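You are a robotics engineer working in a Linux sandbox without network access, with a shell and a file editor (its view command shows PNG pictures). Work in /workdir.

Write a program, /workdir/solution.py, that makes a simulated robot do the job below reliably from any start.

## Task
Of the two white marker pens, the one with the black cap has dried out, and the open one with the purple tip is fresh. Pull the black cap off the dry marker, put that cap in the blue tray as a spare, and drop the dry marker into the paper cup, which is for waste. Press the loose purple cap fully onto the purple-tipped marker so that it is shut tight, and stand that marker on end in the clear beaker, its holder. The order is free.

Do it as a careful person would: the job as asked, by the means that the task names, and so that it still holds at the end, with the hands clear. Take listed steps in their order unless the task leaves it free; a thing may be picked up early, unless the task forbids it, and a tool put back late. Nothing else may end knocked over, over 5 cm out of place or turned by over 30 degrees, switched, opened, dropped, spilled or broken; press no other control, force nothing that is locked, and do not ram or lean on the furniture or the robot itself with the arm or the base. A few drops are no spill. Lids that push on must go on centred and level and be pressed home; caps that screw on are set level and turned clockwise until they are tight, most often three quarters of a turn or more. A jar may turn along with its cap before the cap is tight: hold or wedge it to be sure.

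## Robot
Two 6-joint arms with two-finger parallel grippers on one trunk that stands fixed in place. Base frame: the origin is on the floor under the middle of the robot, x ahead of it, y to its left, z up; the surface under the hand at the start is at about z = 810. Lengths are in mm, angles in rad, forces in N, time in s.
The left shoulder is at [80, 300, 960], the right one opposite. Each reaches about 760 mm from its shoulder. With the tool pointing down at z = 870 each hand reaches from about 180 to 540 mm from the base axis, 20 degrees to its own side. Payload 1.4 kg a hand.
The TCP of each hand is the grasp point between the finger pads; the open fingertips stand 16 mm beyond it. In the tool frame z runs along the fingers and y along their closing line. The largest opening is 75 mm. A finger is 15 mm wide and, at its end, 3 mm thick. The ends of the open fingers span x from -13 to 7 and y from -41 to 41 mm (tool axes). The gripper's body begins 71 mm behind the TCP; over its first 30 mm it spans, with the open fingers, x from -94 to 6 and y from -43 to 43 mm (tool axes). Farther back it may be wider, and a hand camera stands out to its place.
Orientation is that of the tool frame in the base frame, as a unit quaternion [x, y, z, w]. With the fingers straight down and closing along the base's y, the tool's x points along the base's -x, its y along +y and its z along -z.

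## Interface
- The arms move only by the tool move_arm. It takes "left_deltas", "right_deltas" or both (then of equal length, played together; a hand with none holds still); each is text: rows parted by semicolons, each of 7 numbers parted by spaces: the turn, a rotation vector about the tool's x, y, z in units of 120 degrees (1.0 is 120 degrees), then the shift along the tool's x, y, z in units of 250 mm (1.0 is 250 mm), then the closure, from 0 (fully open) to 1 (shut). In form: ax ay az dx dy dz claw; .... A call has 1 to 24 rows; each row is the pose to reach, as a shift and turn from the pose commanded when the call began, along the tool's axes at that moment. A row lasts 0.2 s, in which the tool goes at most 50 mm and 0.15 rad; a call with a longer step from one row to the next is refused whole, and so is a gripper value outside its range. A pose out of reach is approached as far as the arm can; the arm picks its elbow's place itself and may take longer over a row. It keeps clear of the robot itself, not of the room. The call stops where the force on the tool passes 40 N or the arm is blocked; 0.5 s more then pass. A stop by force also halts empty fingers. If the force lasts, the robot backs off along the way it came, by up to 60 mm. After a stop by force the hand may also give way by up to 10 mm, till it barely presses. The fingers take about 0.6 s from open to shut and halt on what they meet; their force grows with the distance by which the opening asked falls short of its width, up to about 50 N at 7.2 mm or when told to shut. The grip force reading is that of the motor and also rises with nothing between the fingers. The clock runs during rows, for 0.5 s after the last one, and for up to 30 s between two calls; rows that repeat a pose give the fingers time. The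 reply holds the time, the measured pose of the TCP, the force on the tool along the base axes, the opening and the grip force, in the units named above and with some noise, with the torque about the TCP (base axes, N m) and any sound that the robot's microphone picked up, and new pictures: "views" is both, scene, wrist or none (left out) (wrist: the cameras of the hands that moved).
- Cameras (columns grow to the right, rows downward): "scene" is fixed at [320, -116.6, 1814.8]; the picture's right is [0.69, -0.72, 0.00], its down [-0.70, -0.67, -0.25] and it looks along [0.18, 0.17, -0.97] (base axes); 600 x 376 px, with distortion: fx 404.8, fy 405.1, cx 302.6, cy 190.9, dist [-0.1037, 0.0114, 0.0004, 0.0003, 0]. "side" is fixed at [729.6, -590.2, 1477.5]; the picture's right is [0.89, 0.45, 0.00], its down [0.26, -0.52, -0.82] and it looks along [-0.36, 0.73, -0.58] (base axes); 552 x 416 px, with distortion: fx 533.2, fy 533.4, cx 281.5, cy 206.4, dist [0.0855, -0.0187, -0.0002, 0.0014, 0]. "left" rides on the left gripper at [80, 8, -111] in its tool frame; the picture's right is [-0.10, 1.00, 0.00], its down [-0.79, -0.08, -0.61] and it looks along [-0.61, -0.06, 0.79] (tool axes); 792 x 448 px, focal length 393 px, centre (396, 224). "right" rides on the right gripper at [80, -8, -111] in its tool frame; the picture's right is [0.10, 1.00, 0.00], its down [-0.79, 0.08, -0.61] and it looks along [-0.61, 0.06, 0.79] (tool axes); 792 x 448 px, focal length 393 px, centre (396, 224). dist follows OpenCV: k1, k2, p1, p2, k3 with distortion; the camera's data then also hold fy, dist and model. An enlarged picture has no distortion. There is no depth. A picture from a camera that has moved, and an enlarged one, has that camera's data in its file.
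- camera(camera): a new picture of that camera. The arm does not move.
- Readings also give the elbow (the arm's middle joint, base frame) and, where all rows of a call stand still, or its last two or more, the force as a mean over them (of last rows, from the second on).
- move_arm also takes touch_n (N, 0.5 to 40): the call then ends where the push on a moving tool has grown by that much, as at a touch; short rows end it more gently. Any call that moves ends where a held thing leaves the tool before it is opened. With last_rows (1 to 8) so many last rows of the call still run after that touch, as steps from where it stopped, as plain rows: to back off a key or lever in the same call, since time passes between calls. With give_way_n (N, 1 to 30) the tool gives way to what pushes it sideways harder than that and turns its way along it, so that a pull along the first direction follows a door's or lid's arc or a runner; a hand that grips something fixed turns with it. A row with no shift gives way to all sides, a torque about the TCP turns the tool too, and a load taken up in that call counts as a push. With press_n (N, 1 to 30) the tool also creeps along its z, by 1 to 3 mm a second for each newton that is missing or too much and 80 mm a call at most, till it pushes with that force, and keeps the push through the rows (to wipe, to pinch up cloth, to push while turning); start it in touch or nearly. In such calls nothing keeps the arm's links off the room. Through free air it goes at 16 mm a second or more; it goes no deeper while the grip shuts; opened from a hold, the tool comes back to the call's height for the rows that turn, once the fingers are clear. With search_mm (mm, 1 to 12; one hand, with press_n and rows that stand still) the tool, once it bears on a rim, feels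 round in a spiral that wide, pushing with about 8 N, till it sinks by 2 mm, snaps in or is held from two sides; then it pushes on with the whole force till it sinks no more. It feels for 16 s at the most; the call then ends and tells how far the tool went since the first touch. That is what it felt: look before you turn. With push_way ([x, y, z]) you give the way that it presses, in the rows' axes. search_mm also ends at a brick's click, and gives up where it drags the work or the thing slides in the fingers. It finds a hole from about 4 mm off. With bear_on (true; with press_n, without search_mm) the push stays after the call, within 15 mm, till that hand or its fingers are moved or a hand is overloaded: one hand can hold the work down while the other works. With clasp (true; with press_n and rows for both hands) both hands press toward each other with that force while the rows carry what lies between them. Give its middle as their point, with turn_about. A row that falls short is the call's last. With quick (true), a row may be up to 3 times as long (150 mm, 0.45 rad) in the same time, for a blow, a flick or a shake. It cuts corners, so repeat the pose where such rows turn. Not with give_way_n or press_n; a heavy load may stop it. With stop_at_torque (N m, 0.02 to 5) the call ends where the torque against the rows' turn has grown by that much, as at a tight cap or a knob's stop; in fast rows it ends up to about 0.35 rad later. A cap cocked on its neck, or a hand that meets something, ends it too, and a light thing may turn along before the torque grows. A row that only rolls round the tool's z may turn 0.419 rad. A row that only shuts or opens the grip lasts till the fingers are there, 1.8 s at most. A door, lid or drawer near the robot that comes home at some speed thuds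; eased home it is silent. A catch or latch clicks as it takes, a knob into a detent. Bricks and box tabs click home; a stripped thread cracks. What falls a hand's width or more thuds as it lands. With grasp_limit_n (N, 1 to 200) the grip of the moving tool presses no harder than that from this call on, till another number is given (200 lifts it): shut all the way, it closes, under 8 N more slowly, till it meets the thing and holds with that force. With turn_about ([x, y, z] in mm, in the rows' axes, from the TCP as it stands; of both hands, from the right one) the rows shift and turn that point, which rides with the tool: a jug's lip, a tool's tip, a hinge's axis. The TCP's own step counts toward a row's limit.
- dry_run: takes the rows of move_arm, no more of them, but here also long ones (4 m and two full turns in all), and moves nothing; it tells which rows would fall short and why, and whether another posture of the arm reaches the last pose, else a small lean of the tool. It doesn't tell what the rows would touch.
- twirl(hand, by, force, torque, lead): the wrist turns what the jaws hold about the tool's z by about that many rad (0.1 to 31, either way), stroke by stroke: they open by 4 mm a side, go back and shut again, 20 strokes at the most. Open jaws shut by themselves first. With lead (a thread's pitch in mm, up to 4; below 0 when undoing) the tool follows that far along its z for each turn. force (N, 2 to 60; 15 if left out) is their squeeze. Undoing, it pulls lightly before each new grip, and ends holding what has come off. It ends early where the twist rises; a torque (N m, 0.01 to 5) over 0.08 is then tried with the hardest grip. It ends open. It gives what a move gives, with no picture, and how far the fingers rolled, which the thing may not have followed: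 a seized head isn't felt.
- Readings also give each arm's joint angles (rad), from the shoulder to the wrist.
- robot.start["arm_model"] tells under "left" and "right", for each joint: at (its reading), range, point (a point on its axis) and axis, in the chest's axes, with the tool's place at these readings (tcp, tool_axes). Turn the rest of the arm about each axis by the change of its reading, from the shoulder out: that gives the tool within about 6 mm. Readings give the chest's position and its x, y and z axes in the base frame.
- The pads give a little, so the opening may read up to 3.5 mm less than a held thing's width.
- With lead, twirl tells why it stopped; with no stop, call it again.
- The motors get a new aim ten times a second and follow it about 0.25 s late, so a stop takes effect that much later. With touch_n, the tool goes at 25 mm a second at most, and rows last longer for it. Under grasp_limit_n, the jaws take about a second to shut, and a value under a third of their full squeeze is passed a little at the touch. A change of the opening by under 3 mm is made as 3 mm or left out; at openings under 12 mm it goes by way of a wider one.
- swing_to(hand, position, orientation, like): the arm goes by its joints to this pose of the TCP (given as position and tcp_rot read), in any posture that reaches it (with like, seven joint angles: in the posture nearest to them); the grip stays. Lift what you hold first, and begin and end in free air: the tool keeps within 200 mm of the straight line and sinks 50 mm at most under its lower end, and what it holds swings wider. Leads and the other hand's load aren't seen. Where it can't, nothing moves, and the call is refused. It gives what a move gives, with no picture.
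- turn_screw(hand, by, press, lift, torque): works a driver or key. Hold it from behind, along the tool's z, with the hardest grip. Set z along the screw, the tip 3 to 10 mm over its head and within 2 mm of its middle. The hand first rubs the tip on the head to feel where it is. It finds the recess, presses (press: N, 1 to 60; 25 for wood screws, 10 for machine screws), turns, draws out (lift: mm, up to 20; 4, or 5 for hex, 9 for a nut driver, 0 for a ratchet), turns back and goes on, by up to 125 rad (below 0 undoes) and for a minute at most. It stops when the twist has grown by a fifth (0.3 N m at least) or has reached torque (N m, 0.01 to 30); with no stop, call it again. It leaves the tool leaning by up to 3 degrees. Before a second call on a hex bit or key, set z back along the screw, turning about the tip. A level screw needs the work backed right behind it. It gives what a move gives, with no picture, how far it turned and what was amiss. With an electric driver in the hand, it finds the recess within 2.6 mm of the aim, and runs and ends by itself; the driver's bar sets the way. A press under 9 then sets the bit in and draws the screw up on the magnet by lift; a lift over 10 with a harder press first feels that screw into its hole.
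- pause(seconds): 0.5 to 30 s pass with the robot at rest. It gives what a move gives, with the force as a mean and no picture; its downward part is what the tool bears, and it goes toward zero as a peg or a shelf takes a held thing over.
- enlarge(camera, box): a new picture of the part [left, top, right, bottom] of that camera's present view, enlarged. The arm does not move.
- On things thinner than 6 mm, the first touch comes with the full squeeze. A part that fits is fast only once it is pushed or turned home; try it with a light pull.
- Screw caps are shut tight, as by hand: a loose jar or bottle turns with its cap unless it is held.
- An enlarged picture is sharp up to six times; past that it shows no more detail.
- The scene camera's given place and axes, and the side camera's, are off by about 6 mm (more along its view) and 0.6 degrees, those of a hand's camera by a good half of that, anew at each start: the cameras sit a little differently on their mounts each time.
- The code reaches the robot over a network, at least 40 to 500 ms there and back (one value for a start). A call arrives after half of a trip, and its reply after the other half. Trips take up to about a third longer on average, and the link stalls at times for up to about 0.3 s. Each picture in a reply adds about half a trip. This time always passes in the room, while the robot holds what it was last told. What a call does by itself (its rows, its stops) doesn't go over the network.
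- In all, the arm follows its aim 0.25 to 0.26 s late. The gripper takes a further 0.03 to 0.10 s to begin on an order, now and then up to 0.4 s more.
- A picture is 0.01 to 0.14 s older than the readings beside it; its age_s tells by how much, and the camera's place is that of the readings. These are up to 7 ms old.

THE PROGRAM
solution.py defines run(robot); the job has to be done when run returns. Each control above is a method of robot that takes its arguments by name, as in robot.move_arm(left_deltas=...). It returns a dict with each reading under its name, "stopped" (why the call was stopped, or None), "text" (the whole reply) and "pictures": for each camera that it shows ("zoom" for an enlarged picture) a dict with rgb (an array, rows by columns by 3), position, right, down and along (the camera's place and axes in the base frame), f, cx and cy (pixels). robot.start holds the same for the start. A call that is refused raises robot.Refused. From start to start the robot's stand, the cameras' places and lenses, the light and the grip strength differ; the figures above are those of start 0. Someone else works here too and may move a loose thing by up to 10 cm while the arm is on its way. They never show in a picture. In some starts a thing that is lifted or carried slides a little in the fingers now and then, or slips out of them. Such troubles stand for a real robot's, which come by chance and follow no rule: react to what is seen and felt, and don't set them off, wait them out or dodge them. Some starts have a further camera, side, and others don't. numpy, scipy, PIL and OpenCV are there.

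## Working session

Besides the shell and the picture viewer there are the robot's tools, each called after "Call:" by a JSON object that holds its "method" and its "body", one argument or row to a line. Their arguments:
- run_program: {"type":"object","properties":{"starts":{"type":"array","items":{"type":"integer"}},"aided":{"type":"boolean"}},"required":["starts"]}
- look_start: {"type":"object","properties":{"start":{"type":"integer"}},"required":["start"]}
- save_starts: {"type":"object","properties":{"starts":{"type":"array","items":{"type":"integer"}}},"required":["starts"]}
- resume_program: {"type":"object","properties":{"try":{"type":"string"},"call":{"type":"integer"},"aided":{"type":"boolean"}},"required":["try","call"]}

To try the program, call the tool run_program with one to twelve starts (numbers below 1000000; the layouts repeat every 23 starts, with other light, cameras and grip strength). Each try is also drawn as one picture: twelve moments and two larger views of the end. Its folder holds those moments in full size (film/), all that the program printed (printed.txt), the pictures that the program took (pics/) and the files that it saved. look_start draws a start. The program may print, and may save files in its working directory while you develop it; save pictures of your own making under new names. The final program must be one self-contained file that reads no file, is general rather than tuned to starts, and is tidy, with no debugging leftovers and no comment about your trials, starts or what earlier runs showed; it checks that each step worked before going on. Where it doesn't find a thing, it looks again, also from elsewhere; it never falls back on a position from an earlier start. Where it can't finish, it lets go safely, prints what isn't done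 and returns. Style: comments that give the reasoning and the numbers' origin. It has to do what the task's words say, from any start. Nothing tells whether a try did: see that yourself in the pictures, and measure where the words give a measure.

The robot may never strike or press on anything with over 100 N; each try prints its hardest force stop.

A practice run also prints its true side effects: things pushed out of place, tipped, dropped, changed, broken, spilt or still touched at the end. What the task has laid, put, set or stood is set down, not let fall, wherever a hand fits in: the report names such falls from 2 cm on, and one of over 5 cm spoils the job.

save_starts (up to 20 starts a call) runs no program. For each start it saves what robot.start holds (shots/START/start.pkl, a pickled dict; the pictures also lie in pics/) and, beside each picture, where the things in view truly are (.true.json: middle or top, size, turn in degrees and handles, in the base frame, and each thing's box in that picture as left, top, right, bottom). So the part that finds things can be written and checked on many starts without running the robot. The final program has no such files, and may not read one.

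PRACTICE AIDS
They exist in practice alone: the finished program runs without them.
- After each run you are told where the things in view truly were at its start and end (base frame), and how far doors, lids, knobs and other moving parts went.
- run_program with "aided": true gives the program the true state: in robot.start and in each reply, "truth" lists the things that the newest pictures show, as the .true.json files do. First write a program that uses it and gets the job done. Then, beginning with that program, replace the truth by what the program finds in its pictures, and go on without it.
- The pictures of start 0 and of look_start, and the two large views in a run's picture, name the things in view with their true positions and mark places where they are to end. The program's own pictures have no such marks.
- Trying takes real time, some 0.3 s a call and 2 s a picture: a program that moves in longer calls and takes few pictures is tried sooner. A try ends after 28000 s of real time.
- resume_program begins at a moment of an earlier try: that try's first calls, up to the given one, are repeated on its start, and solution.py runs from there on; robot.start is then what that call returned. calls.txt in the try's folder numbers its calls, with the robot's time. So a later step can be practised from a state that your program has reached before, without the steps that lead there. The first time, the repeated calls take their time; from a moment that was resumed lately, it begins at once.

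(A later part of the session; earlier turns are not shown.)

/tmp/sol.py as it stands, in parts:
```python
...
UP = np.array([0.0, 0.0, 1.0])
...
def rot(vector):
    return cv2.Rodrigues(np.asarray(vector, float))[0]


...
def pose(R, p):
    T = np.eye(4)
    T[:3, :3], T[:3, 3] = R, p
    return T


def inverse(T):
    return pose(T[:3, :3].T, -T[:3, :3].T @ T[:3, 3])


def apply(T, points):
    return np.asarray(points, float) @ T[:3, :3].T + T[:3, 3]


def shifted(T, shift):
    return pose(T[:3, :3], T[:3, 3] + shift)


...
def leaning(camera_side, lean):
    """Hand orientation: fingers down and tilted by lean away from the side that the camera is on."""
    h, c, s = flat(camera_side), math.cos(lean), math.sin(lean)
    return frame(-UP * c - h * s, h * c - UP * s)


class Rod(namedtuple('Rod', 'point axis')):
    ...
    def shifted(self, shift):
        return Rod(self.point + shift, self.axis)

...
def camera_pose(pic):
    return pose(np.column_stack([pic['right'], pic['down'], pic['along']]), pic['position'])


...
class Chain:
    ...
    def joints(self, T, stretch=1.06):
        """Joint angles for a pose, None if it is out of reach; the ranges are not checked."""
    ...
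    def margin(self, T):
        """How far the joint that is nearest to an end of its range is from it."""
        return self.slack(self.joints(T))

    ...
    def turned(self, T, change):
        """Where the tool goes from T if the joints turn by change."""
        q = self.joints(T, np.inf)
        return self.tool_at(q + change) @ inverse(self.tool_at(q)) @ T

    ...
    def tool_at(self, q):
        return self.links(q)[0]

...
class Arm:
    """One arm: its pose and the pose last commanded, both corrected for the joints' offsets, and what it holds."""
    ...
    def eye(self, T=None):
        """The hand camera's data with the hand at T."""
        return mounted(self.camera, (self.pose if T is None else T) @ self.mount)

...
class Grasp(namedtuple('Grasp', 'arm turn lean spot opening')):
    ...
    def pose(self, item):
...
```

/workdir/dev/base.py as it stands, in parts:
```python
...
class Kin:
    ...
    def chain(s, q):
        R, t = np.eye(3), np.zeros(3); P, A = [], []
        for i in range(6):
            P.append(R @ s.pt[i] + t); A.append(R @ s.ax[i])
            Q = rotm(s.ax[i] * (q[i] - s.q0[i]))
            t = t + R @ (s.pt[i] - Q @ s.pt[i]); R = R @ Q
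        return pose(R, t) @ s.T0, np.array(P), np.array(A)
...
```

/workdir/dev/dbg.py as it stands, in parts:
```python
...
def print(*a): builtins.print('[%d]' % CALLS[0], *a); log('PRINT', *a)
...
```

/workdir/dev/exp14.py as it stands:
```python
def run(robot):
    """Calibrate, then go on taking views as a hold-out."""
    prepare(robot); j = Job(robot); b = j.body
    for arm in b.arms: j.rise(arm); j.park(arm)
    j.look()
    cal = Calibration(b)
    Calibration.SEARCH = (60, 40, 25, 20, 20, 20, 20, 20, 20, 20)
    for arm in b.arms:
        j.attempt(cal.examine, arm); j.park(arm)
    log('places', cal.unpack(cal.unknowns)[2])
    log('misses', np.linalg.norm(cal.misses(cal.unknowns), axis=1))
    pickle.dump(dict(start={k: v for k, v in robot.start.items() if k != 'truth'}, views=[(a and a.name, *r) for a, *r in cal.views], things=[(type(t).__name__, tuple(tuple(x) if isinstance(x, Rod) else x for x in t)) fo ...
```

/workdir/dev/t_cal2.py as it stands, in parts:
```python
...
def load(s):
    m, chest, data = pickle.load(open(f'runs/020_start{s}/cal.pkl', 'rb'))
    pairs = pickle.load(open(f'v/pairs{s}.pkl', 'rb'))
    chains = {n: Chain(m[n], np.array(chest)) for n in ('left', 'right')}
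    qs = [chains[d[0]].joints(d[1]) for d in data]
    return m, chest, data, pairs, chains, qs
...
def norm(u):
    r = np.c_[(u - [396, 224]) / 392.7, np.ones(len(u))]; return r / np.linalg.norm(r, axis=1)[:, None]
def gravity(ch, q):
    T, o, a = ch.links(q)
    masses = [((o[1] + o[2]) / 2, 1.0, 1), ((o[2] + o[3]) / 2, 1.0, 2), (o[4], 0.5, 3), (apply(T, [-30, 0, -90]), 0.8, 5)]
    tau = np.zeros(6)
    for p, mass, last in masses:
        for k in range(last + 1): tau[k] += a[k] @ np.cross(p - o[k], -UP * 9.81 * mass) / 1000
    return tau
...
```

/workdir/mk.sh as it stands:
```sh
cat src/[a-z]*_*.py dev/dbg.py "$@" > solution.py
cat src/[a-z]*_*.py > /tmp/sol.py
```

View /workdir/v/m.png

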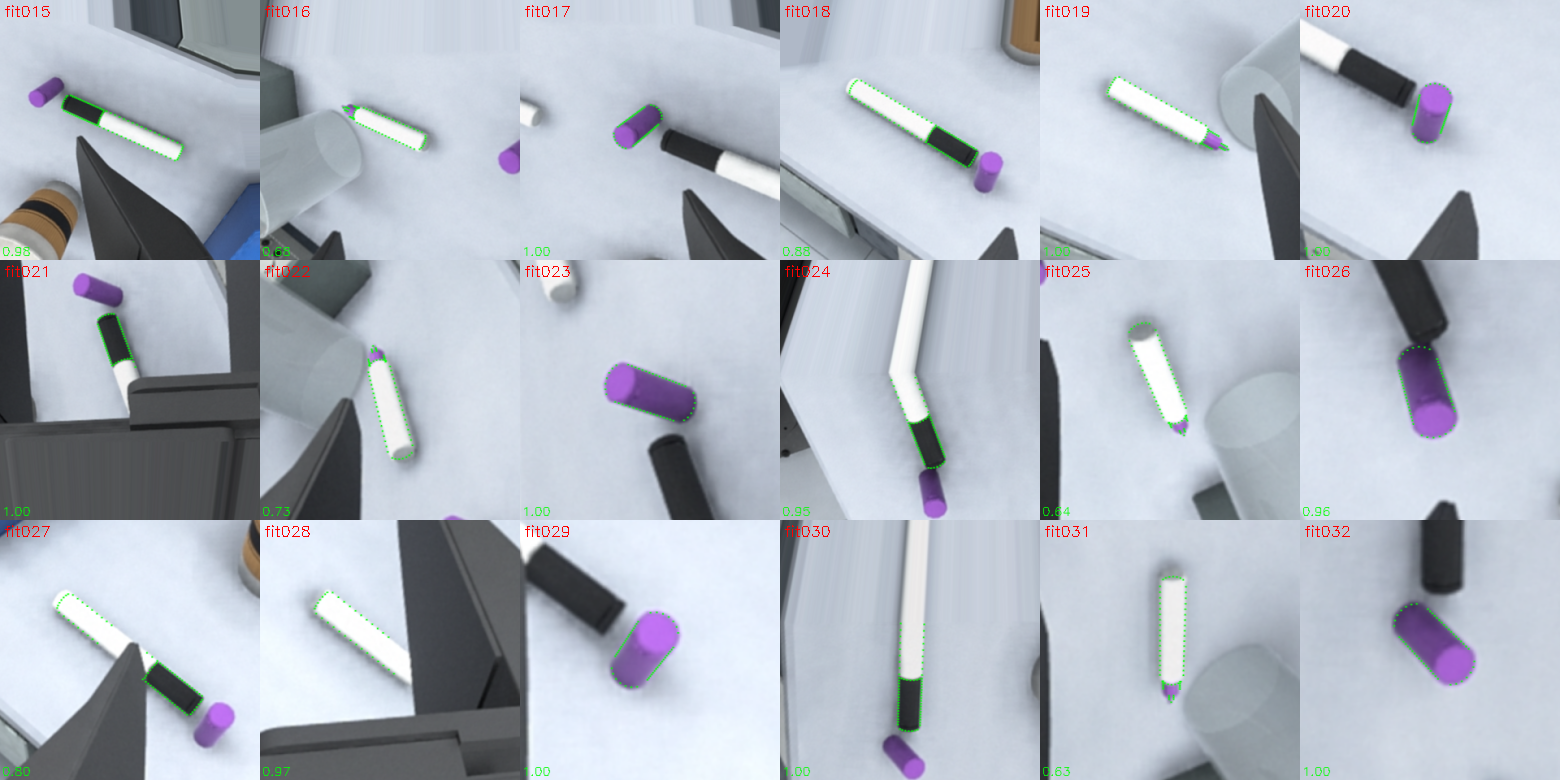

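```bash
cd /workdir && cat > dev/t_cal3.py <<'E'
import sys, pickle, glob, json, os
sys.path.insert(0, '/tmp'); sys.path.insert(0, 'dev')
from sol import *
from t_cal2 import gravity
from scipy.optimize import least_squares
np.set_printoptions(precision=1, suppress=True, linewidth=170)
TRUE = np.array([[570, 110, 922], [510, -170, 940], [420, 220, 819], [420, 86.5, 819], [450, -30, 819], [450, -120.5, 819], [410, 70, 831.5]])
for s in (8, 5):
    d = pickle.load(open(f'runs/021_start{s}/cal.pkl', 'rb')); st = d['start']
    arms = {n: Arm(n, st) for n in ('left', 'right')}
    C0 = camera_pose(st['pictures']['scene'])
    def misses(x, mode, free=False):
        out = []
        P = TRUE + (x[-21:].reshape(7, 3) if free else 0)
        for name, reading, idx, rays in d['views']:
            if name is None: C = C0 @ pose(rot(x[3:6]), x[:3])
            else:
                a = arms[name]; p = x[6:54].reshape(2, 24)[int(name == 'right')]
                tau = gravity(a.chain, a.chain.joints(reading))
                C = a.chain.turned(reading, p[6:12] + mode * (p[12:18] * tau + p[18:24] * np.tanh(tau / .05))) @ a.mount @ pose(rot(p[3:6]), p[:3])
            L = apply(inverse(C), P[idx]); m = rays * np.sum(L * rays, 1)[:, None] - L
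            out.append(m @ C[:3, :3].T)
        return np.vstack(out)
    idx = np.concatenate([v[2] for v in d['views']])
    w = np.where(np.isin(idx, (2, 4)), 0.2, 1)[:, None]
    sig = np.r_[[6] * 3, [.01] * 3, np.tile(np.r_[[2] * 3, [.0035] * 3, [.03] * 6, [0.002] * 3, [0.02] * 3, [0.004] * 6], 2), np.full(21, 1.)]
    for mode in (0, 1):
        r = least_squares(lambda y: np.r_[(misses(y * sig, mode) * w).ravel(), y], np.zeros(len(sig)), max_nfev=8); x = r.x * sig
        m = misses(x, mode)
        print(s, 'mode', mode, 'overhead', x[:3], np.degrees(x[3:6]))
        np.set_printoptions(precision=2)
        for p in x[6:54].reshape(2, 24): print('   mount', p[:3], np.degrees(p[3:6]), 'dq', np.degrees(p[6:12]), *(['k', np.degrees(p[12:18]), 'play', np.degrees(p[18:])] if mode else []))
        np.set_printoptions(precision=1)
        for k in range(7): print('   lm', k, 'n', (idx == k).sum(), 'overhead', m[idx == k][0], 'mean', m[idx == k][1:].mean(0), 'rms %.2f' % np.sqrt((m[idx == k][1:] ** 2).sum(1).mean()))
E
python dev/t_cal3.py
```

```text
8 mode 0 overhead [-0.3 -1.9 -1.8] [ 0.2  0.1 -0.3]
   mount [0.28 0.12 0.5 ] [-0.4   0.08  0.04] dq [-0.24 -0.6   0.75 -0.82  0.71 -1.1 ]
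   mount [ 2.7  -2.59  7.51] [0.6  0.21 0.03] dq [-1.2   0.11 -0.35  3.34 -0.54 -3.73]
   lm 0 n 13 overhead [-0.5 -0.  -0.2] mean [ 0.3 -0.7  0.5] rms 4.21
   lm 1 n 11 overhead [-0.1 -0.4  0.1] mean [-0.5 -0.3 -0.2] rms 2.80
   lm 2 n 11 overhead [0.5 0.4 0.2] mean [ 1.5 -1.2  0.2] rms 5.08
   lm 3 n 18 overhead [0.6 0.2 0.2] mean [-0.2  0.7 -0.3] rms 2.75
   lm 4 n 20 overhead [ 0.1  0.7 -0.1] mean [-0.7 -2.9  0.6] rms 4.88
   lm 5 n 15 overhead [ 0.   0.3 -0.1] mean [-0.6 -0.2 -0.2] rms 2.33
   lm 6 n 20 overhead [-0.1 -0.1 -0. ] mean [-0.3 -0.4 -0.2] rms 2.35
8 mode 1 overhead [-0.3 -1.9 -1.8] [ 0.2  0.1 -0.3]
   mount [-0.13  0.79  0.4 ] [0.02 0.11 0.07] dq [-0.22 -1.67  1.07 -1.23  0.64 -1.29] k [-0.    0.13 -0.02  0.53 -0.16 -0.85] play [-0.   -0.03  0.02  0.04  0.43 -0.29]
   mount [ 2.87 -3.3   5.84] [ 0.38 -0.21 -0.31] dq [-1.34  1.63 -0.39  2.99 -0.31 -3.8 ] k [ 0.   -0.15 -0.05  1.01 -2.12 -0.65] play [-0.    0.03 -0.01 -0.07  0.53 -0.18]
   lm 0 n 13 overhead [-0.5 -0.  -0.2] mean [ 0.1 -0.3 -0.1] rms 2.03
   lm 1 n 11 overhead [-0.1 -0.4  0.1] mean [-0.2 -0.1  0.1] rms 1.37
   lm 2 n 11 overhead [0.5 0.4 0.2] mean [ 0.7 -1.3 -0.4] rms 3.17
   lm 3 n 18 overhead [0.6 0.2 0.2] mean [ 0.   0.8 -0.2] rms 1.82
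   lm 4 n 20 overhead [ 0.1  0.7 -0.1] mean [-0.6 -3.   0.6] rms 4.28
   lm 5 n 15 overhead [ 0.   0.3 -0.1] mean [-0.4 -0.1 -0.1] rms 1.44
   lm 6 n 20 overhead [-0.1 -0.1 -0. ] mean [ 0.  -0.2 -0. ] rms 1.33
5 mode 0 overhead [0.4 1.2 3.6] [ 0.2  0.  -0.5]
   mount [ 1.35 -0.81  2.36] [-0.31  0.08  0.07] dq [ 0.25 -0.6   0.6  -0.54 -1.04  2.54]
   mount [ 0.96  3.3  -1.37] [-0.38  0.1   0.08] dq [-0.22 -0.97  1.3  -2.6   1.99  1.68]
   lm 0 n 15 overhead [ 0.4 -0.4  0.1] mean [ 0.1 -0.8 -1.1] rms 2.98
   lm 1 n 11 overhead [ 0.3 -0.   0.1] mean [1.3 0.8 0.8] rms 3.71
   lm 2 n 10 overhead [ 0.2 -0.   0. ] mean [ 0.1 -0.1  0.7] rms 2.81
   lm 3 n 20 overhead [-0.1  0.5  0. ] mean [0.1 0.6 0.1] rms 1.97
   lm 4 n 19 overhead [-0.5 -0.2 -0.1] mean [-0.3 -1.2  0.2] rms 2.34
   lm 5 n 16 overhead [-0.4 -0.  -0.1] mean [-0.3 -0.1 -0.1] rms 1.55
   lm 6 n 21 overhead [-0.2 -0.1 -0. ] mean [0.4 0.3 0.6] rms 1.87
5 mode 1 overhead [0.4 1.2 3.6] [ 0.2  0.  -0.5]
   mount [ 0.95 -0.5   1.92] [0.13 0.05 0.05] dq [ 0.29 -1.37  0.77 -0.95 -1.08  2.41] k [ 0.    0.1  -0.01  0.21 -0.13 -0.42] play [ 0.   -0.02  0.01  0.16  0.47 -0.12]
   mount [ 0.89  4.16 -1.55] [-0.25  0.36  0.28] dq [-0.08 -3.15  2.2  -3.52  1.66  1.72] k [-0.    0.23  0.07 -0.4   0.42  0.4 ] play [ 0.   -0.06  0.04  0.1  -0.01  0.15]
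   lm 0 n 15 overhead [ 0.4 -0.4  0.1] mean [ 0.1 -0.5 -0.9] rms 1.95
   lm 1 n 11 overhead [ 0.3 -0.   0.1] mean [0.8 0.5 0.5] rms 2.25
   lm 2 n 10 overhead [ 0.2 -0.   0. ] mean [-0.1  0.2  0.9] rms 2.22
   lm 3 n 20 overhead [-0.1  0.5  0. ] mean [-0.1  0.4 -0. ] rms 1.04
   lm 4 n 19 overhead [-0.5 -0.2 -0.1] mean [-0.3 -1.4  0.2] rms 2.25
   lm 5 n 16 overhead [-0.4 -0.  -0.1] mean [-0.2 -0.1 -0.1] rms 1.06
   lm 6 n 21 overhead [-0.2 -0.1 -0. ] mean [0.1 0.  0.5] rms 1.21
```

```bash
cd /workdir && cat > dev/t_cal3.py <<'E'
import sys, pickle, glob, json, os
sys.path.insert(0, '/tmp'); sys.path.insert(0, 'dev')
from sol import *
from t_cal2 import gravity
from scipy.optimize import least_squares
np.set_printoptions(precision=2, suppress=True, linewidth=190)
TRUE = np.array([[570, 110, 922], [510, -170, 940], [420, 220, 819], [420, 86.5, 819], [450, -30, 819], [450, -120.5, 819], [410, 70, 831.5]])
TERMS = dict(mount=np.r_[[2] * 3, [.0035] * 3], dq=[.03] * 6, base=[15] * 3, tilt=[.02] * 2, k=[0.002] * 3 + [0.02] * 3, play=[0.004] * 6, links=[5.] * 3, gain=[0.02] * 6, tool=[8.] * 3)
for s in (8, 5):
  d = pickle.load(open(f'runs/021_start{s}/cal.pkl', 'rb')); st = d['start']
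  for name in ('left', 'right'):
    a = Arm(name, st); views = [v for v in d['views'] if v[0] == name]
    qs = [a.chain.joints(v[1]) for v in views]; taus = [gravity(a.chain, q) for q in qs]; qm = np.mean(qs, 0)
    fixes = [inverse(a.chain.tool_at(q)) @ v[1] for q, v in zip(qs, views)]
    L0 = a.chain.upper, a.chain.fore, a.chain.link
    idx = np.concatenate([v[2] for v in views]); w = np.where(np.isin(idx, (2, 4)), 0.2, 1)[:, None]
    for use in ('', 'base', 'tilt', 'k', 'play', 'links', 'gain', 'base play', 'base play k', 'base play gain'):
        keys = ['mount', 'dq'] + use.split(); sig = np.concatenate([TERMS[k] for k in keys])
        def unpack(x): return {**{k: np.zeros(len(v)) for k, v in TERMS.items()}, **dict(zip(keys, np.split(x, np.cumsum([len(TERMS[k]) for k in keys]))))}
        def misses(x):
            p = unpack(x); out = []
            a.chain.upper, a.chain.fore, a.chain.link = L0 + p['links']
            R = rot(np.r_[p['tilt'], 0]); B = pose(R, a.chain.foot - R @ a.chain.foot + p['base'])
            for (_, reading, i, rays), q, tau, F in zip(views, qs, taus, fixes):
                C = B @ a.chain.tool_at(q + p['dq'] + p['k'] * tau + p['play'] * np.tanh(tau / .05) + p['gain'] * (q - qm)) @ F @ a.mount @ pose(rot(p['mount'][3:]), p['mount'][:3])
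                L = apply(inverse(C), TRUE[i]); out.append(rays * np.sum(L * rays, 1)[:, None] - L)
            return np.vstack(out)
        r = least_squares(lambda y: np.r_[(misses(y * sig) * w).ravel(), y], np.zeros(len(sig)), max_nfev=8); x = r.x * sig
        m = misses(x)[w[:, 0] == 1]; p = unpack(x)
        print(s, name, '%-15s cost %5.0f rms %.2f' % (use, 2 * r.cost, np.sqrt((m ** 2).sum(1).mean())), *[f'{k} {p[k] if k in ("base", "links") else np.degrees(p[k])}' for k in keys[1:]])
        a.chain.upper, a.chain.fore, a.chain.link = L0
E
sh mk.sh dev/exp14.py; python dev/t_cal3.py
```

```text
8 left                 cost   166 rms 1.93 dq [-0.24 -0.6   0.75 -0.82  0.71 -1.1 ]
8 left base            cost   137 rms 1.73 dq [ 0.1   0.38  0.33 -1.09  0.79 -0.87] base [-4.85 -0.83  5.56]
8 left tilt            cost   151 rms 1.82 dq [-0.35  0.26  0.84 -1.05  0.68 -1.43] tilt [ 0.04 -0.83]
8 left k               cost   133 rms 1.67 dq [-0.19 -1.74  0.9  -1.01  0.62 -1.11] k [ 0.    0.11  0.01  0.57  0.76 -2.38]
8 left play            cost   123 rms 1.61 dq [-0.22 -0.87  0.86 -1.05  0.66 -1.29] play [ 0.   -0.02  0.02  0.16  0.35 -0.27]
8 left links           cost   144 rms 1.77 dq [-0.26  0.25  0.53 -1.42  0.75 -1.13] links [ 2.16 -3.99 -1.01]
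8 left gain            cost   142 rms 1.77 dq [-0.23 -1.22  1.12 -0.87  0.73 -1.14] gain [ 0.2  -0.   -0.54 -0.72 -0.22  0.12]
8 left base play       cost    82 rms 1.22 dq [ 0.01  0.36  0.52 -1.71  0.77 -1.21] base [-5.27  0.52  8.08] play [-0.    0.01  0.01  0.28  0.36 -0.33]
8 left base play k     cost    76 rms 1.18 dq [ 0.01 -0.39  0.85 -1.75  0.7  -1.19] base [-3.5  -0.34  7.51] play [-0.   -0.01  0.02  0.1   0.37 -0.29] k [ 0.    0.08 -0.01  0.62  0.18 -0.69]
8 left base play gain  cost    77 rms 1.19 dq [ 0.08  0.82 -0.27 -1.26  0.76 -1.15] base [-6.69  0.45  6.59] play [ 0.    0.01 -0.    0.2   0.41 -0.3 ] gain [-0.28 -0.21 -0.22 -0.38  0.06  0.05]
8 right                 cost   504 rms 3.75 dq [-1.2   0.11 -0.35  3.34 -0.54 -3.73]
8 right base            cost    83 rms 1.41 dq [ 0.03 -0.7   0.9   4.11 -0.31 -2.66] base [19.69  0.12 -2.95]
8 right tilt            cost   347 rms 3.10 dq [-0.81  3.15 -0.19  2.78 -0.42 -2.54] tilt [ 0.15 -2.91]
8 right k               cost   195 rms 2.16 dq [-1.22  1.68 -0.53  3.25 -0.39 -3.62] k [ 0.   -0.18 -0.04  0.82 -0.96 -1.55]
8 right play            cost   416 rms 3.35 dq [-0.92 -0.13  0.01  2.9  -0.78 -3.32] play [ 0.   -0.    0.    0.34 -0.28 -0.37]
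8 right links           cost   166 rms 1.89 dq [-1.25  0.37  0.45  3.45 -0.41 -3.57] links [ 3.92  6.54 -6.32]
8 right gain            cost   149 rms 1.88 dq [-1.3   2.68 -3.19  4.96 -0.32 -3.61] gain [-0.71 -1.02  0.43 -0.13  0.59  0.13]
8 right base play       cost    72 rms 1.28 dq [ 0.07 -0.56  0.93  3.86 -0.41 -2.62] base [18.89  0.13 -1.57] play [ 0.   -0.01  0.02  0.16  0.01  0.09]
8 right base play k     cost    52 rms 0.99 dq [-0.07 -0.67  0.67  3.87 -0.39 -2.84] base [17.3  -0.36 -5.61] play [-0.   -0.01  0.01  0.02  0.34  0.04] k [-0.    0.02 -0.01  0.22 -1.5  -0.09]
8 right base play gain  cost    47 rms 0.93 dq [-0.09 -0.38 -0.03  4.43 -0.42 -2.93] base [16.75 -0.46 -9.4 ] play [-0.   -0.01 -0.    0.03  0.25  0.01] gain [-0.1   0.24  0.08 -0.13  0.93 -0.04]
5 left                 cost   133 rms 1.71 dq [ 0.25 -0.6   0.6  -0.54 -1.04  2.54]
5 left base            cost   119 rms 1.59 dq [ 0.73 -0.47  0.28 -0.51 -0.96  2.91] base [-4.49 -2.48  0.03]
5 left tilt            cost   131 rms 1.70 dq [ 0.21 -0.5   0.66 -0.61 -1.1   2.37] tilt [ 0.19 -0.25]
5 left k               cost   106 rms 1.48 dq [ 0.31 -1.67  0.65 -0.81 -1.12  2.54] k [ 0.    0.1   0.05  0.55  0.72 -0.8 ]
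5 left play            cost    91 rms 1.39 dq [ 0.28 -0.71  0.58 -0.75 -1.06  2.44] play [-0.   -0.01  0.01  0.16  0.38 -0.04]
5 left links           cost   109 rms 1.52 dq [ 0.23  0.34  0.49 -1.39 -1.03  2.5 ] links [ 1.41 -4.46 -2.8 ]
5 left gain            cost   119 rms 1.60 dq [ 0.23 -1.02  1.23 -1.   -1.01  2.54] gain [ 0.06 -0.16 -0.48 -0.41  0.01 -0.1 ]
5 left base play       cost    69 rms 1.13 dq [ 0.6  -0.1   0.33 -1.2  -0.99  2.6 ] base [-5.05 -0.45  4.09] play [-0.   -0.    0.01  0.27  0.39 -0.15]
5 left base play k     cost    64 rms 1.10 dq [ 0.61 -0.78  0.56 -1.14 -1.    2.63] base [-3.53 -1.51  2.17] play [ 0.   -0.01  0.01  0.2   0.45 -0.13] k [-0.    0.06  0.    0.13 -0.19 -0.37]
5 left base play gain  cost    60 rms 1.06 dq [ 0.67  0.17  0.12 -1.2  -0.98  2.67] base [-5.35 -1.26  2.35] play [ 0.    0.    0.    0.23  0.47 -0.22] gain [-0.27  0.05 -0.11  0.    0.24 -0.04]
5 right                 cost   336 rms 2.97 dq [-0.22 -0.97  1.3  -2.6   1.99  1.68]
5 right base            cost    82 rms 1.34 dq [-0.18 -0.51  0.66 -3.58  1.69  1.68] base [-10.85  -7.17   1.98]
5 right tilt            cost   302 rms 2.81 dq [-0.17 -2.46  1.21 -2.32  2.15  1.98] tilt [-1.25  0.51]
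5 right k               cost   150 rms 1.81 dq [-0.11 -3.31  2.24 -3.44  1.7   1.71] k [-0.    0.24  0.07 -0.3   0.43  0.89]
5 right play            cost   307 rms 2.82 dq [-0.27 -0.9   1.25 -2.62  1.99  1.51] play [ 0.   -0.02  0.02  0.01  0.18  0.5 ]
5 right links           cost    79 rms 1.22 dq [-0.06 -0.52  0.66 -3.6   1.7   1.63] links [-6.15 -8.18 -0.93]
5 right gain            cost    90 rms 1.26 dq [-0.05 -3.08  4.61 -5.1   1.69  1.69] gain [ 0.37 -0.04 -1.27 -0.5   0.01 -0.06]
5 right base play       cost    69 rms 1.17 dq [-0.33 -0.49  0.78 -3.89  1.6   1.55] base [-12.35  -5.86   2.97] play [-0.   -0.01  0.01  0.17  0.05  0.13]
5 right base play k     cost    50 rms 0.91 dq [-0.45 -1.08  0.41 -3.59  1.54  1.36] base [-12.64  -4.44  -4.19] play [-0.   -0.02  0.01  0.13  0.3   0.07] k [ 0.    0.03  0.05 -0.15 -1.45 -0.05]
5 right base play gain  cost    45 rms 0.90 dq [-0.4  -0.2  -0.04 -3.56  1.57  1.39] base [-13.73  -6.19  -3.91] play [ 0.   -0.   -0.    0.09  0.21  0.09] gain [-0.37 -0.27 -0.23 -0.14  0.66  0.06]
```

```bash
cd /workdir && cat > dev/t_cal4.py <<'E'
import sys, pickle, glob, json, os
sys.path.insert(0, '/tmp'); sys.path.insert(0, 'dev')
from sol import *
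from t_cal2 import gravity
from scipy.optimize import least_squares
np.set_printoptions(precision=2, suppress=True, linewidth=190)
TRUE = np.array([[570, 110, 922], [510, -170, 940], [420, 220, 819], [420, 86.5, 819], [450, -30, 819], [450, -120.5, 819], [410, 70, 831.5]])
TERMS = dict(mount=np.r_[[2] * 3, [.0035] * 3], dq=[.03] * 6, t=[15] * 3, play=[0.004] * 6)
def linkR(q, k):
    if k == 0: return np.eye(3)
    R = rot(UP * q[0])
    if k == 1: return R
    if k <= 4: return R @ rot([0, sum(q[1:k]), 0])
    return None
for s in (8, 5):
  d = pickle.load(open(f'runs/021_start{s}/cal.pkl', 'rb')); st = d['start']
  for name in ('left', 'right'):
    a = Arm(name, st); views = [v for v in d['views'] if v[0] == name]
    qs = [a.chain.joints(v[1]) for v in views]; taus = [gravity(a.chain, q) for q in qs]
    fixes = [inverse(a.chain.tool_at(q)) @ v[1] for q, v in zip(qs, views)]
    idx = np.concatenate([v[2] for v in views]); w = np.where(np.isin(idx, (2, 4)), 0.2, 1)[:, None]
    q0 = a.chain.joints(a.pose)
    for k in (0, 1, 2, 3, 4, 5, 6):
        keys = list(TERMS); sig = np.concatenate([TERMS[k] for k in keys])
        def unpack(x): return dict(zip(keys, np.split(x, np.cumsum([len(TERMS[k]) for k in keys]))))
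        def misses(x):
            p = unpack(x); out = []
            for (_, reading, i, rays), q, tau, F in zip(views, qs, taus, fixes):
                T = a.chain.tool_at(q + p['dq'] + p['play'] * np.tanh(tau / .05)) @ F
                R = linkR(q, k) if k < 5 else a.chain.tool_at(np.r_[q[:5], 0])[:3, :3] if k == 5 else T[:3, :3]
                C = shifted(T, R @ p['t']) @ a.mount @ pose(rot(p['mount'][3:]), p['mount'][:3])
                L = apply(inverse(C), TRUE[i]); out.append(rays * np.sum(L * rays, 1)[:, None] - L)
            return np.vstack(out)
        r = least_squares(lambda y: np.r_[(misses(y * sig) * w).ravel(), y], np.zeros(len(sig)), max_nfev=8); x = r.x * sig
        m = misses(x)[w[:, 0] == 1]; p = unpack(x)
        print(s, name, 'link %d cost %5.0f rms %.2f' % (k, 2 * r.cost, np.sqrt((m ** 2).sum(1).mean())), 'dq', np.degrees(p['dq']), 't', p['t'], 'play', np.degrees(p['play'][3:]), 'tcp error at start', (a.chain.tool_at(q0 + p['dq']) - a.chain.tool_at(q0))[:3, 3] if k == 0 else '')
E
python dev/t_cal4.py
```

```text
8 left link 0 cost    82 rms 1.22 dq [ 0.01  0.36  0.52 -1.71  0.77 -1.21] t [-5.27  0.52  8.08] play [ 0.28  0.36 -0.33] tcp error at start [ 3.6   1.38 -4.41]
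8 left link 1 cost    88 rms 1.30 dq [-0.21  0.86 -0.02 -1.52  0.66 -1.34] t [-4.85 -0.04  6.69] play [ 0.28  0.43 -0.27] tcp error at start 
8 left link 2 cost   121 rms 1.61 dq [-0.18 -0.14  0.09 -1.05  0.7  -1.25] t [-3.66 -0.67 -0.33] play [ 0.17  0.34 -0.29] tcp error at start 
8 left link 3 cost   103 rms 1.44 dq [-0.17 -0.45 -0.28 -0.58  0.74 -1.26] t [ 4.63 -0.92 -2.53] play [ 0.21  0.32 -0.39] tcp error at start 
8 left link 4 cost   104 rms 1.48 dq [-0.24  0.35 -0.08 -1.08  0.8  -1.29] t [ 3.95 -0.89 -3.88] play [ 0.01  0.38 -0.28] tcp error at start 
8 left link 5 cost   112 rms 1.51 dq [-0.23 -0.45  0.25 -1.02  0.93 -1.35] t [ 3.11 -1.97 -0.03] play [ 0.16  0.37 -0.42] tcp error at start 
8 left link 6 cost   122 rms 1.61 dq [-0.22 -0.87  0.86 -1.05  0.66 -1.28] t [-0.02 -0.58  0.21] play [ 0.16  0.35 -0.27] tcp error at start 
8 right link 0 cost    72 rms 1.28 dq [ 0.07 -0.56  0.93  3.86 -0.41 -2.62] t [18.89  0.13 -1.57] play [0.16 0.01 0.09] tcp error at start [-20.34  -2.82   3.39]
8 right link 1 cost   182 rms 2.08 dq [-0.67 -0.47  2.55  2.03 -0.09 -3.07] t [10.32 -7.92 12.27] play [ 0.28 -0.09  0.22] tcp error at start 
8 right link 2 cost   173 rms 1.96 dq [-0.8   0.67  0.53  2.76 -0.38 -3.3 ] t [-0.03 -5.13 11.66] play [ 0.25 -0.09  0.13] tcp error at start 
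8 right link 3 cost   193 rms 2.12 dq [-0.81 -1.52  2.23  2.56 -0.29 -3.25] t [-6.1  -5.07  8.41] play [ 0.27 -0.16 -0.09] tcp error at start 
8 right link 4 cost   186 rms 2.07 dq [-0.85  0.56  0.68  2.59 -0.15 -3.44] t [-5.82 -5.8  -9.55] play [0.12 0.07 0.06] tcp error at start 
8 right link 5 cost   274 rms 2.77 dq [-1.01 -1.36  1.99  2.98  0.11 -3.54] t [-11.86  -5.56  10.1 ] play [ 0.38 -0.26  0.15] tcp error at start 
8 right link 6 cost   388 rms 3.34 dq [-0.91 -0.2   0.02  2.93 -0.79 -3.35] t [-2.82  4.31  9.85] play [ 0.36 -0.29 -0.39] tcp error at start 
5 left link 0 cost    69 rms 1.13 dq [ 0.6  -0.1   0.33 -1.2  -0.99  2.6 ] t [-5.05 -0.45  4.09] play [ 0.27  0.39 -0.15] tcp error at start [ 3.29  1.78 -1.58]
5 left link 1 cost    67 rms 1.14 dq [ 0.37  0.54 -0.51 -0.94 -1.03  2.46] t [-5.42 -1.03  2.35] play [ 0.27  0.46 -0.12] tcp error at start 
5 left link 2 cost    85 rms 1.33 dq [ 0.37 -0.31 -0.16 -0.6  -0.95  2.51] t [-2.58 -1.59 -2.03] play [ 0.19  0.39 -0.09] tcp error at start 
5 left link 3 cost    70 rms 1.19 dq [ 0.35 -0.37 -0.46 -0.36 -0.98  2.45] t [ 4.49 -1.29 -2.54] play [ 0.24  0.36 -0.18] tcp error at start 
5 left link 4 cost    82 rms 1.32 dq [ 0.31 -0.09 -0.09 -0.73 -0.89  2.47] t [ 3.17 -1.44 -1.02] play [ 0.14  0.38 -0.08] tcp error at start 
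5 left link 5 cost    84 rms 1.33 dq [ 0.27 -0.35  0.09 -0.77 -0.86  2.4 ] t [ 2.78 -1.26  2.44] play [ 0.17  0.38 -0.12] tcp error at start 
5 left link 6 cost    89 rms 1.38 dq [ 0.28 -0.72  0.59 -0.75 -1.06  2.43] t [-0.17  1.03  2.59] play [ 0.16  0.38 -0.03] tcp error at start 
5 right link 0 cost    69 rms 1.17 dq [-0.33 -0.49  0.78 -3.89  1.6   1.55] t [-12.35  -5.86   2.97] play [0.17 0.05 0.13] tcp error at start [12.8   3.75 -2.64]
5 right link 1 cost    87 rms 1.39 dq [-0.36  0.14 -1.1  -2.6   1.34  1.35] t [-13.12   5.02  -7.9 ] play [0.07 0.07 0.03] tcp error at start 
5 right link 2 cost   145 rms 1.86 dq [-0.28 -0.49 -0.11 -2.75  1.66  1.54] t [ -6.08   3.09 -10.07] play [0.05 0.   0.25] tcp error at start 
5 right link 3 cost    90 rms 1.41 dq [-0.24  0.11 -1.35 -1.81  1.5   1.49] t [10.82  2.89 -7.84] play [0.04 0.03 0.05] tcp error at start 
5 right link 4 cost   164 rms 2.01 dq [-0.35 -0.25 -0.1  -2.72  1.42  1.59] t [9.21 4.88 2.98] play [0.04 0.1  0.23] tcp error at start 
5 right link 5 cost   186 rms 2.19 dq [-0.13  0.4  -0.59 -2.78  1.12  1.8 ] t [12.    4.89 -4.45] play [-0.06  0.17  0.18] tcp error at start 
5 right link 6 cost   304 rms 2.82 dq [-0.28 -0.88  1.24 -2.61  2.01  1.5 ] t [-1.82  0.36 -3.76] play [-0.    0.18  0.5 ] tcp error at start 
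```

```bash
cd /workdir && cat > dev/t_cal5.py <<'E'
import sys, pickle
sys.path.insert(0, '/tmp'); sys.path.insert(0, 'dev')
from sol import *
from scipy.optimize import least_squares
np.set_printoptions(precision=1, suppress=True, linewidth=190)
TRUE = np.array([[570, 110, 922], [510, -170, 940], [420, 220, 819], [420, 86.5, 819], [450, -30, 819], [450, -120.5, 819], [410, 70, 831.5]])
ARM = np.r_[[2] * 3, [.0035] * 3, np.radians([.7, .7, .7, 2.5, 2, 2.5]), [3] * 3]
sig = np.r_[[6] * 3, [.01] * 3, ARM, ARM, [30] * 14]
for s in (8, 5):
    d = pickle.load(open(f'runs/021_start{s}/cal.pkl', 'rb')); st = d['start']
    arms = {n: Arm(n, st) for n in ('left', 'right')}; C0 = camera_pose(st['pictures']['scene'])
    def tool(x, name, T):
        a = arms[name]; p = x[6:36].reshape(2, 15)[int(name == 'right')]
        return shifted(a.chain.turned(T, p[6:12]), p[12:] - (a.chain.turned(a.pose, p[6:12]) - a.pose)[:3, 3]), p
    def solve(views, wb, fixed=False):
        idx = np.concatenate([v[2] for v in views]); w = np.where(np.isin(idx, (2, 4)), wb, 1)[:, None] / 1.5
        def f(y):
            x = y * sig; P = TRUE + (0 if fixed else x[36:].reshape(7, 2) @ np.eye(2, 3)); out = []
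            for name, reading, i, rays in views:
                if name is None: C = C0 @ pose(rot(x[3:6]), x[:3])
                else: T, p = tool(x, name, reading); C = T @ arms[name].mount @ pose(rot(p[3:6]), p[:3])
                out.append(np.cross(apply(inverse(C), P[i]), rays))
            return np.r_[(np.vstack(out) * w).ravel(), y]
        return least_squares(f, np.zeros(len(sig)), max_nfev=5).x * sig
    rng = np.random.default_rng(0); tests = {}
    for name, a in arms.items():
        tests[name] = []
        while len(tests[name]) < 60:
            p = rng.uniform([380, -180, 830], [560, 180, 1000])
            T = pose(leaning(rot(rng.uniform(-1.5, 1.5) * UP) @ (a.chain.foot - p), rng.uniform(0, 1.5)) @ rot([0, 0, rng.uniform(-1.6, 1.6)]), p)
            if a.chain.margin(T) > .1: tests[name].append(T)
    best = solve(d['views'], .2, True)
    def report(label, x):
        lm = x[36:].reshape(7, 2)[[0, 1, 3, 5, 6]]; out = []
        for name in arms:
            e = np.array([(tool(x, name, T)[0] - tool(best, name, T)[0])[:3, 3] for T in tests[name]]) - np.r_[lm.mean(0), 0]
            out.append('%s rms %s max %.1f' % (name, np.sqrt((e ** 2).mean(0)), np.linalg.norm(e, axis=1).max()))
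        print(s, label, 'world', lm.mean(0), 'spread %.1f' % np.abs(lm - lm.mean(0)).max(), *out)
    report('none', np.zeros(len(sig)))
    for n in (2, 3, 4, 5, 7, 10):
        for wb in (0.0, 0.3):
            views = [d['views'][0]]
            for name in arms:
                own = [v for v in d['views'] if v[0] == name]; keys = []
                for v in own:
                    if not any(np.allclose(v[1], k, atol=1) for k in keys): keys.append(v[1])
                    if len(keys) <= n: views.append(v)
            report('n %d butt %.1f' % (n, wb), solve(views, wb))
E
python dev/t_cal5.py
```

```text
8 none world [0. 0.] spread 0.0 left rms [2.4 0.9 2.8] max 7.0 right rms [ 9.  10.3 12. ] max 25.6
8 n 2 butt 0.0 world [0.1 1.5] spread 1.7 left rms [2.4 0.4 2.5] max 5.2 right rms [0.6 1.  3.2] max 6.0
8 n 2 butt 0.3 world [0.5 1.5] spread 1.7 left rms [2.3 0.5 2.5] max 5.0 right rms [0.5 0.9 3.1] max 5.8
8 n 3 butt 0.0 world [1.2 0.9] spread 1.9 left rms [0.6 0.7 0.9] max 1.8 right rms [0.7 0.8 1.5] max 2.7
8 n 3 butt 0.3 world [1.5 0.9] spread 1.9 left rms [0.6 0.7 0.9] max 1.9 right rms [0.6 0.8 1.5] max 2.6
8 n 4 butt 0.0 world [1.6 0.6] spread 1.7 left rms [0.3 0.9 0.5] max 1.3 right rms [0.5 0.7 0.4] max 1.5
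8 n 4 butt 0.3 world [1.7 0.6] spread 1.7 left rms [0.3 1.  0.5] max 1.3 right rms [0.5 0.7 0.4] max 1.5
8 n 5 butt 0.0 world [2.1 0.8] spread 1.2 left rms [0.8 0.2 0.9] max 1.7 right rms [0.5 0.4 0.8] max 1.7
8 n 5 butt 0.3 world [2.1 0.8] spread 1.2 left rms [0.8 0.2 0.9] max 1.8 right rms [0.6 0.4 0.8] max 1.9
8 n 7 butt 0.0 world [1.6 0.4] spread 1.3 left rms [0.2 0.2 0.6] max 1.1 right rms [0.3 0.3 0.4] max 0.9
8 n 7 butt 0.3 world [1.6 0.4] spread 1.4 left rms [0.2 0.1 0.6] max 1.1 right rms [0.3 0.4 0.5] max 1.0
8 n 10 butt 0.0 world [1.8 0.4] spread 1.5 left rms [0.2 0.2 0.3] max 0.7 right rms [0.4 0.2 0.3] max 0.8
8 n 10 butt 0.3 world [1.8 0.4] spread 1.6 left rms [0.2 0.2 0.3] max 0.8 right rms [0.4 0.3 0.3] max 0.8
5 none world [0. 0.] spread 0.0 left rms [2.  1.5 3. ] max 5.6 right rms [ 7.   2.7 10.4] max 21.0
5 n 2 butt 0.0 world [-2.7 -1.4] spread 2.0 left rms [1.7 0.6 2.6] max 4.0 right rms [2.4 2.8 2.2] max 6.5
5 n 2 butt 0.3 world [-2.5 -1.4] spread 2.0 left rms [1.6 0.6 2.5] max 3.8 right rms [2.4 2.8 2.2] max 6.3
5 n 3 butt 0.0 world [-1.7 -1.6] spread 2.2 left rms [1.  1.  1.6] max 3.1 right rms [2.2 1.8 1.9] max 5.3
5 n 3 butt 0.3 world [-1.4 -1.5] spread 2.2 left rms [0.9 1.1 1.5] max 3.0 right rms [2.2 1.8 1.9] max 5.2
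5 n 4 butt 0.0 world [-1.1 -1.3] spread 2.3 left rms [0.9 1.  0.6] max 2.4 right rms [1.9 1.9 1.6] max 5.4
5 n 4 butt 0.3 world [-0.9 -1.3] spread 2.2 left rms [0.9 1.1 0.5] max 2.4 right rms [1.9 1.9 1.6] max 5.3
5 n 5 butt 0.0 world [0.9 0.1] spread 1.7 left rms [0.7 0.5 0.9] max 2.0 right rms [0.8 0.6 0.6] max 2.0
5 n 5 butt 0.3 world [1. 0.] spread 1.7 left rms [0.7 0.5 0.8] max 2.0 right rms [0.7 0.7 0.6] max 2.0
5 n 7 butt 0.0 world [0.3 0.2] spread 1.9 left rms [0.8 0.5 1.1] max 2.3 right rms [0.7 0.6 0.4] max 1.5
5 n 7 butt 0.3 world [0.4 0.1] spread 1.9 left rms [0.8 0.5 1.1] max 2.3 right rms [0.7 0.6 0.4] max 1.5
5 n 10 butt 0.0 world [ 1.  -0.2] spread 2.0 left rms [0.7 0.6 0.4] max 1.8 right rms [0.8 0.4 0.4] max 1.6
5 n 10 butt 0.3 world [ 1.1 -0.2] spread 2.0 left rms [0.7 0.6 0.4] max 1.8 right rms [0.8 0.5 0.3] max 1.6
```

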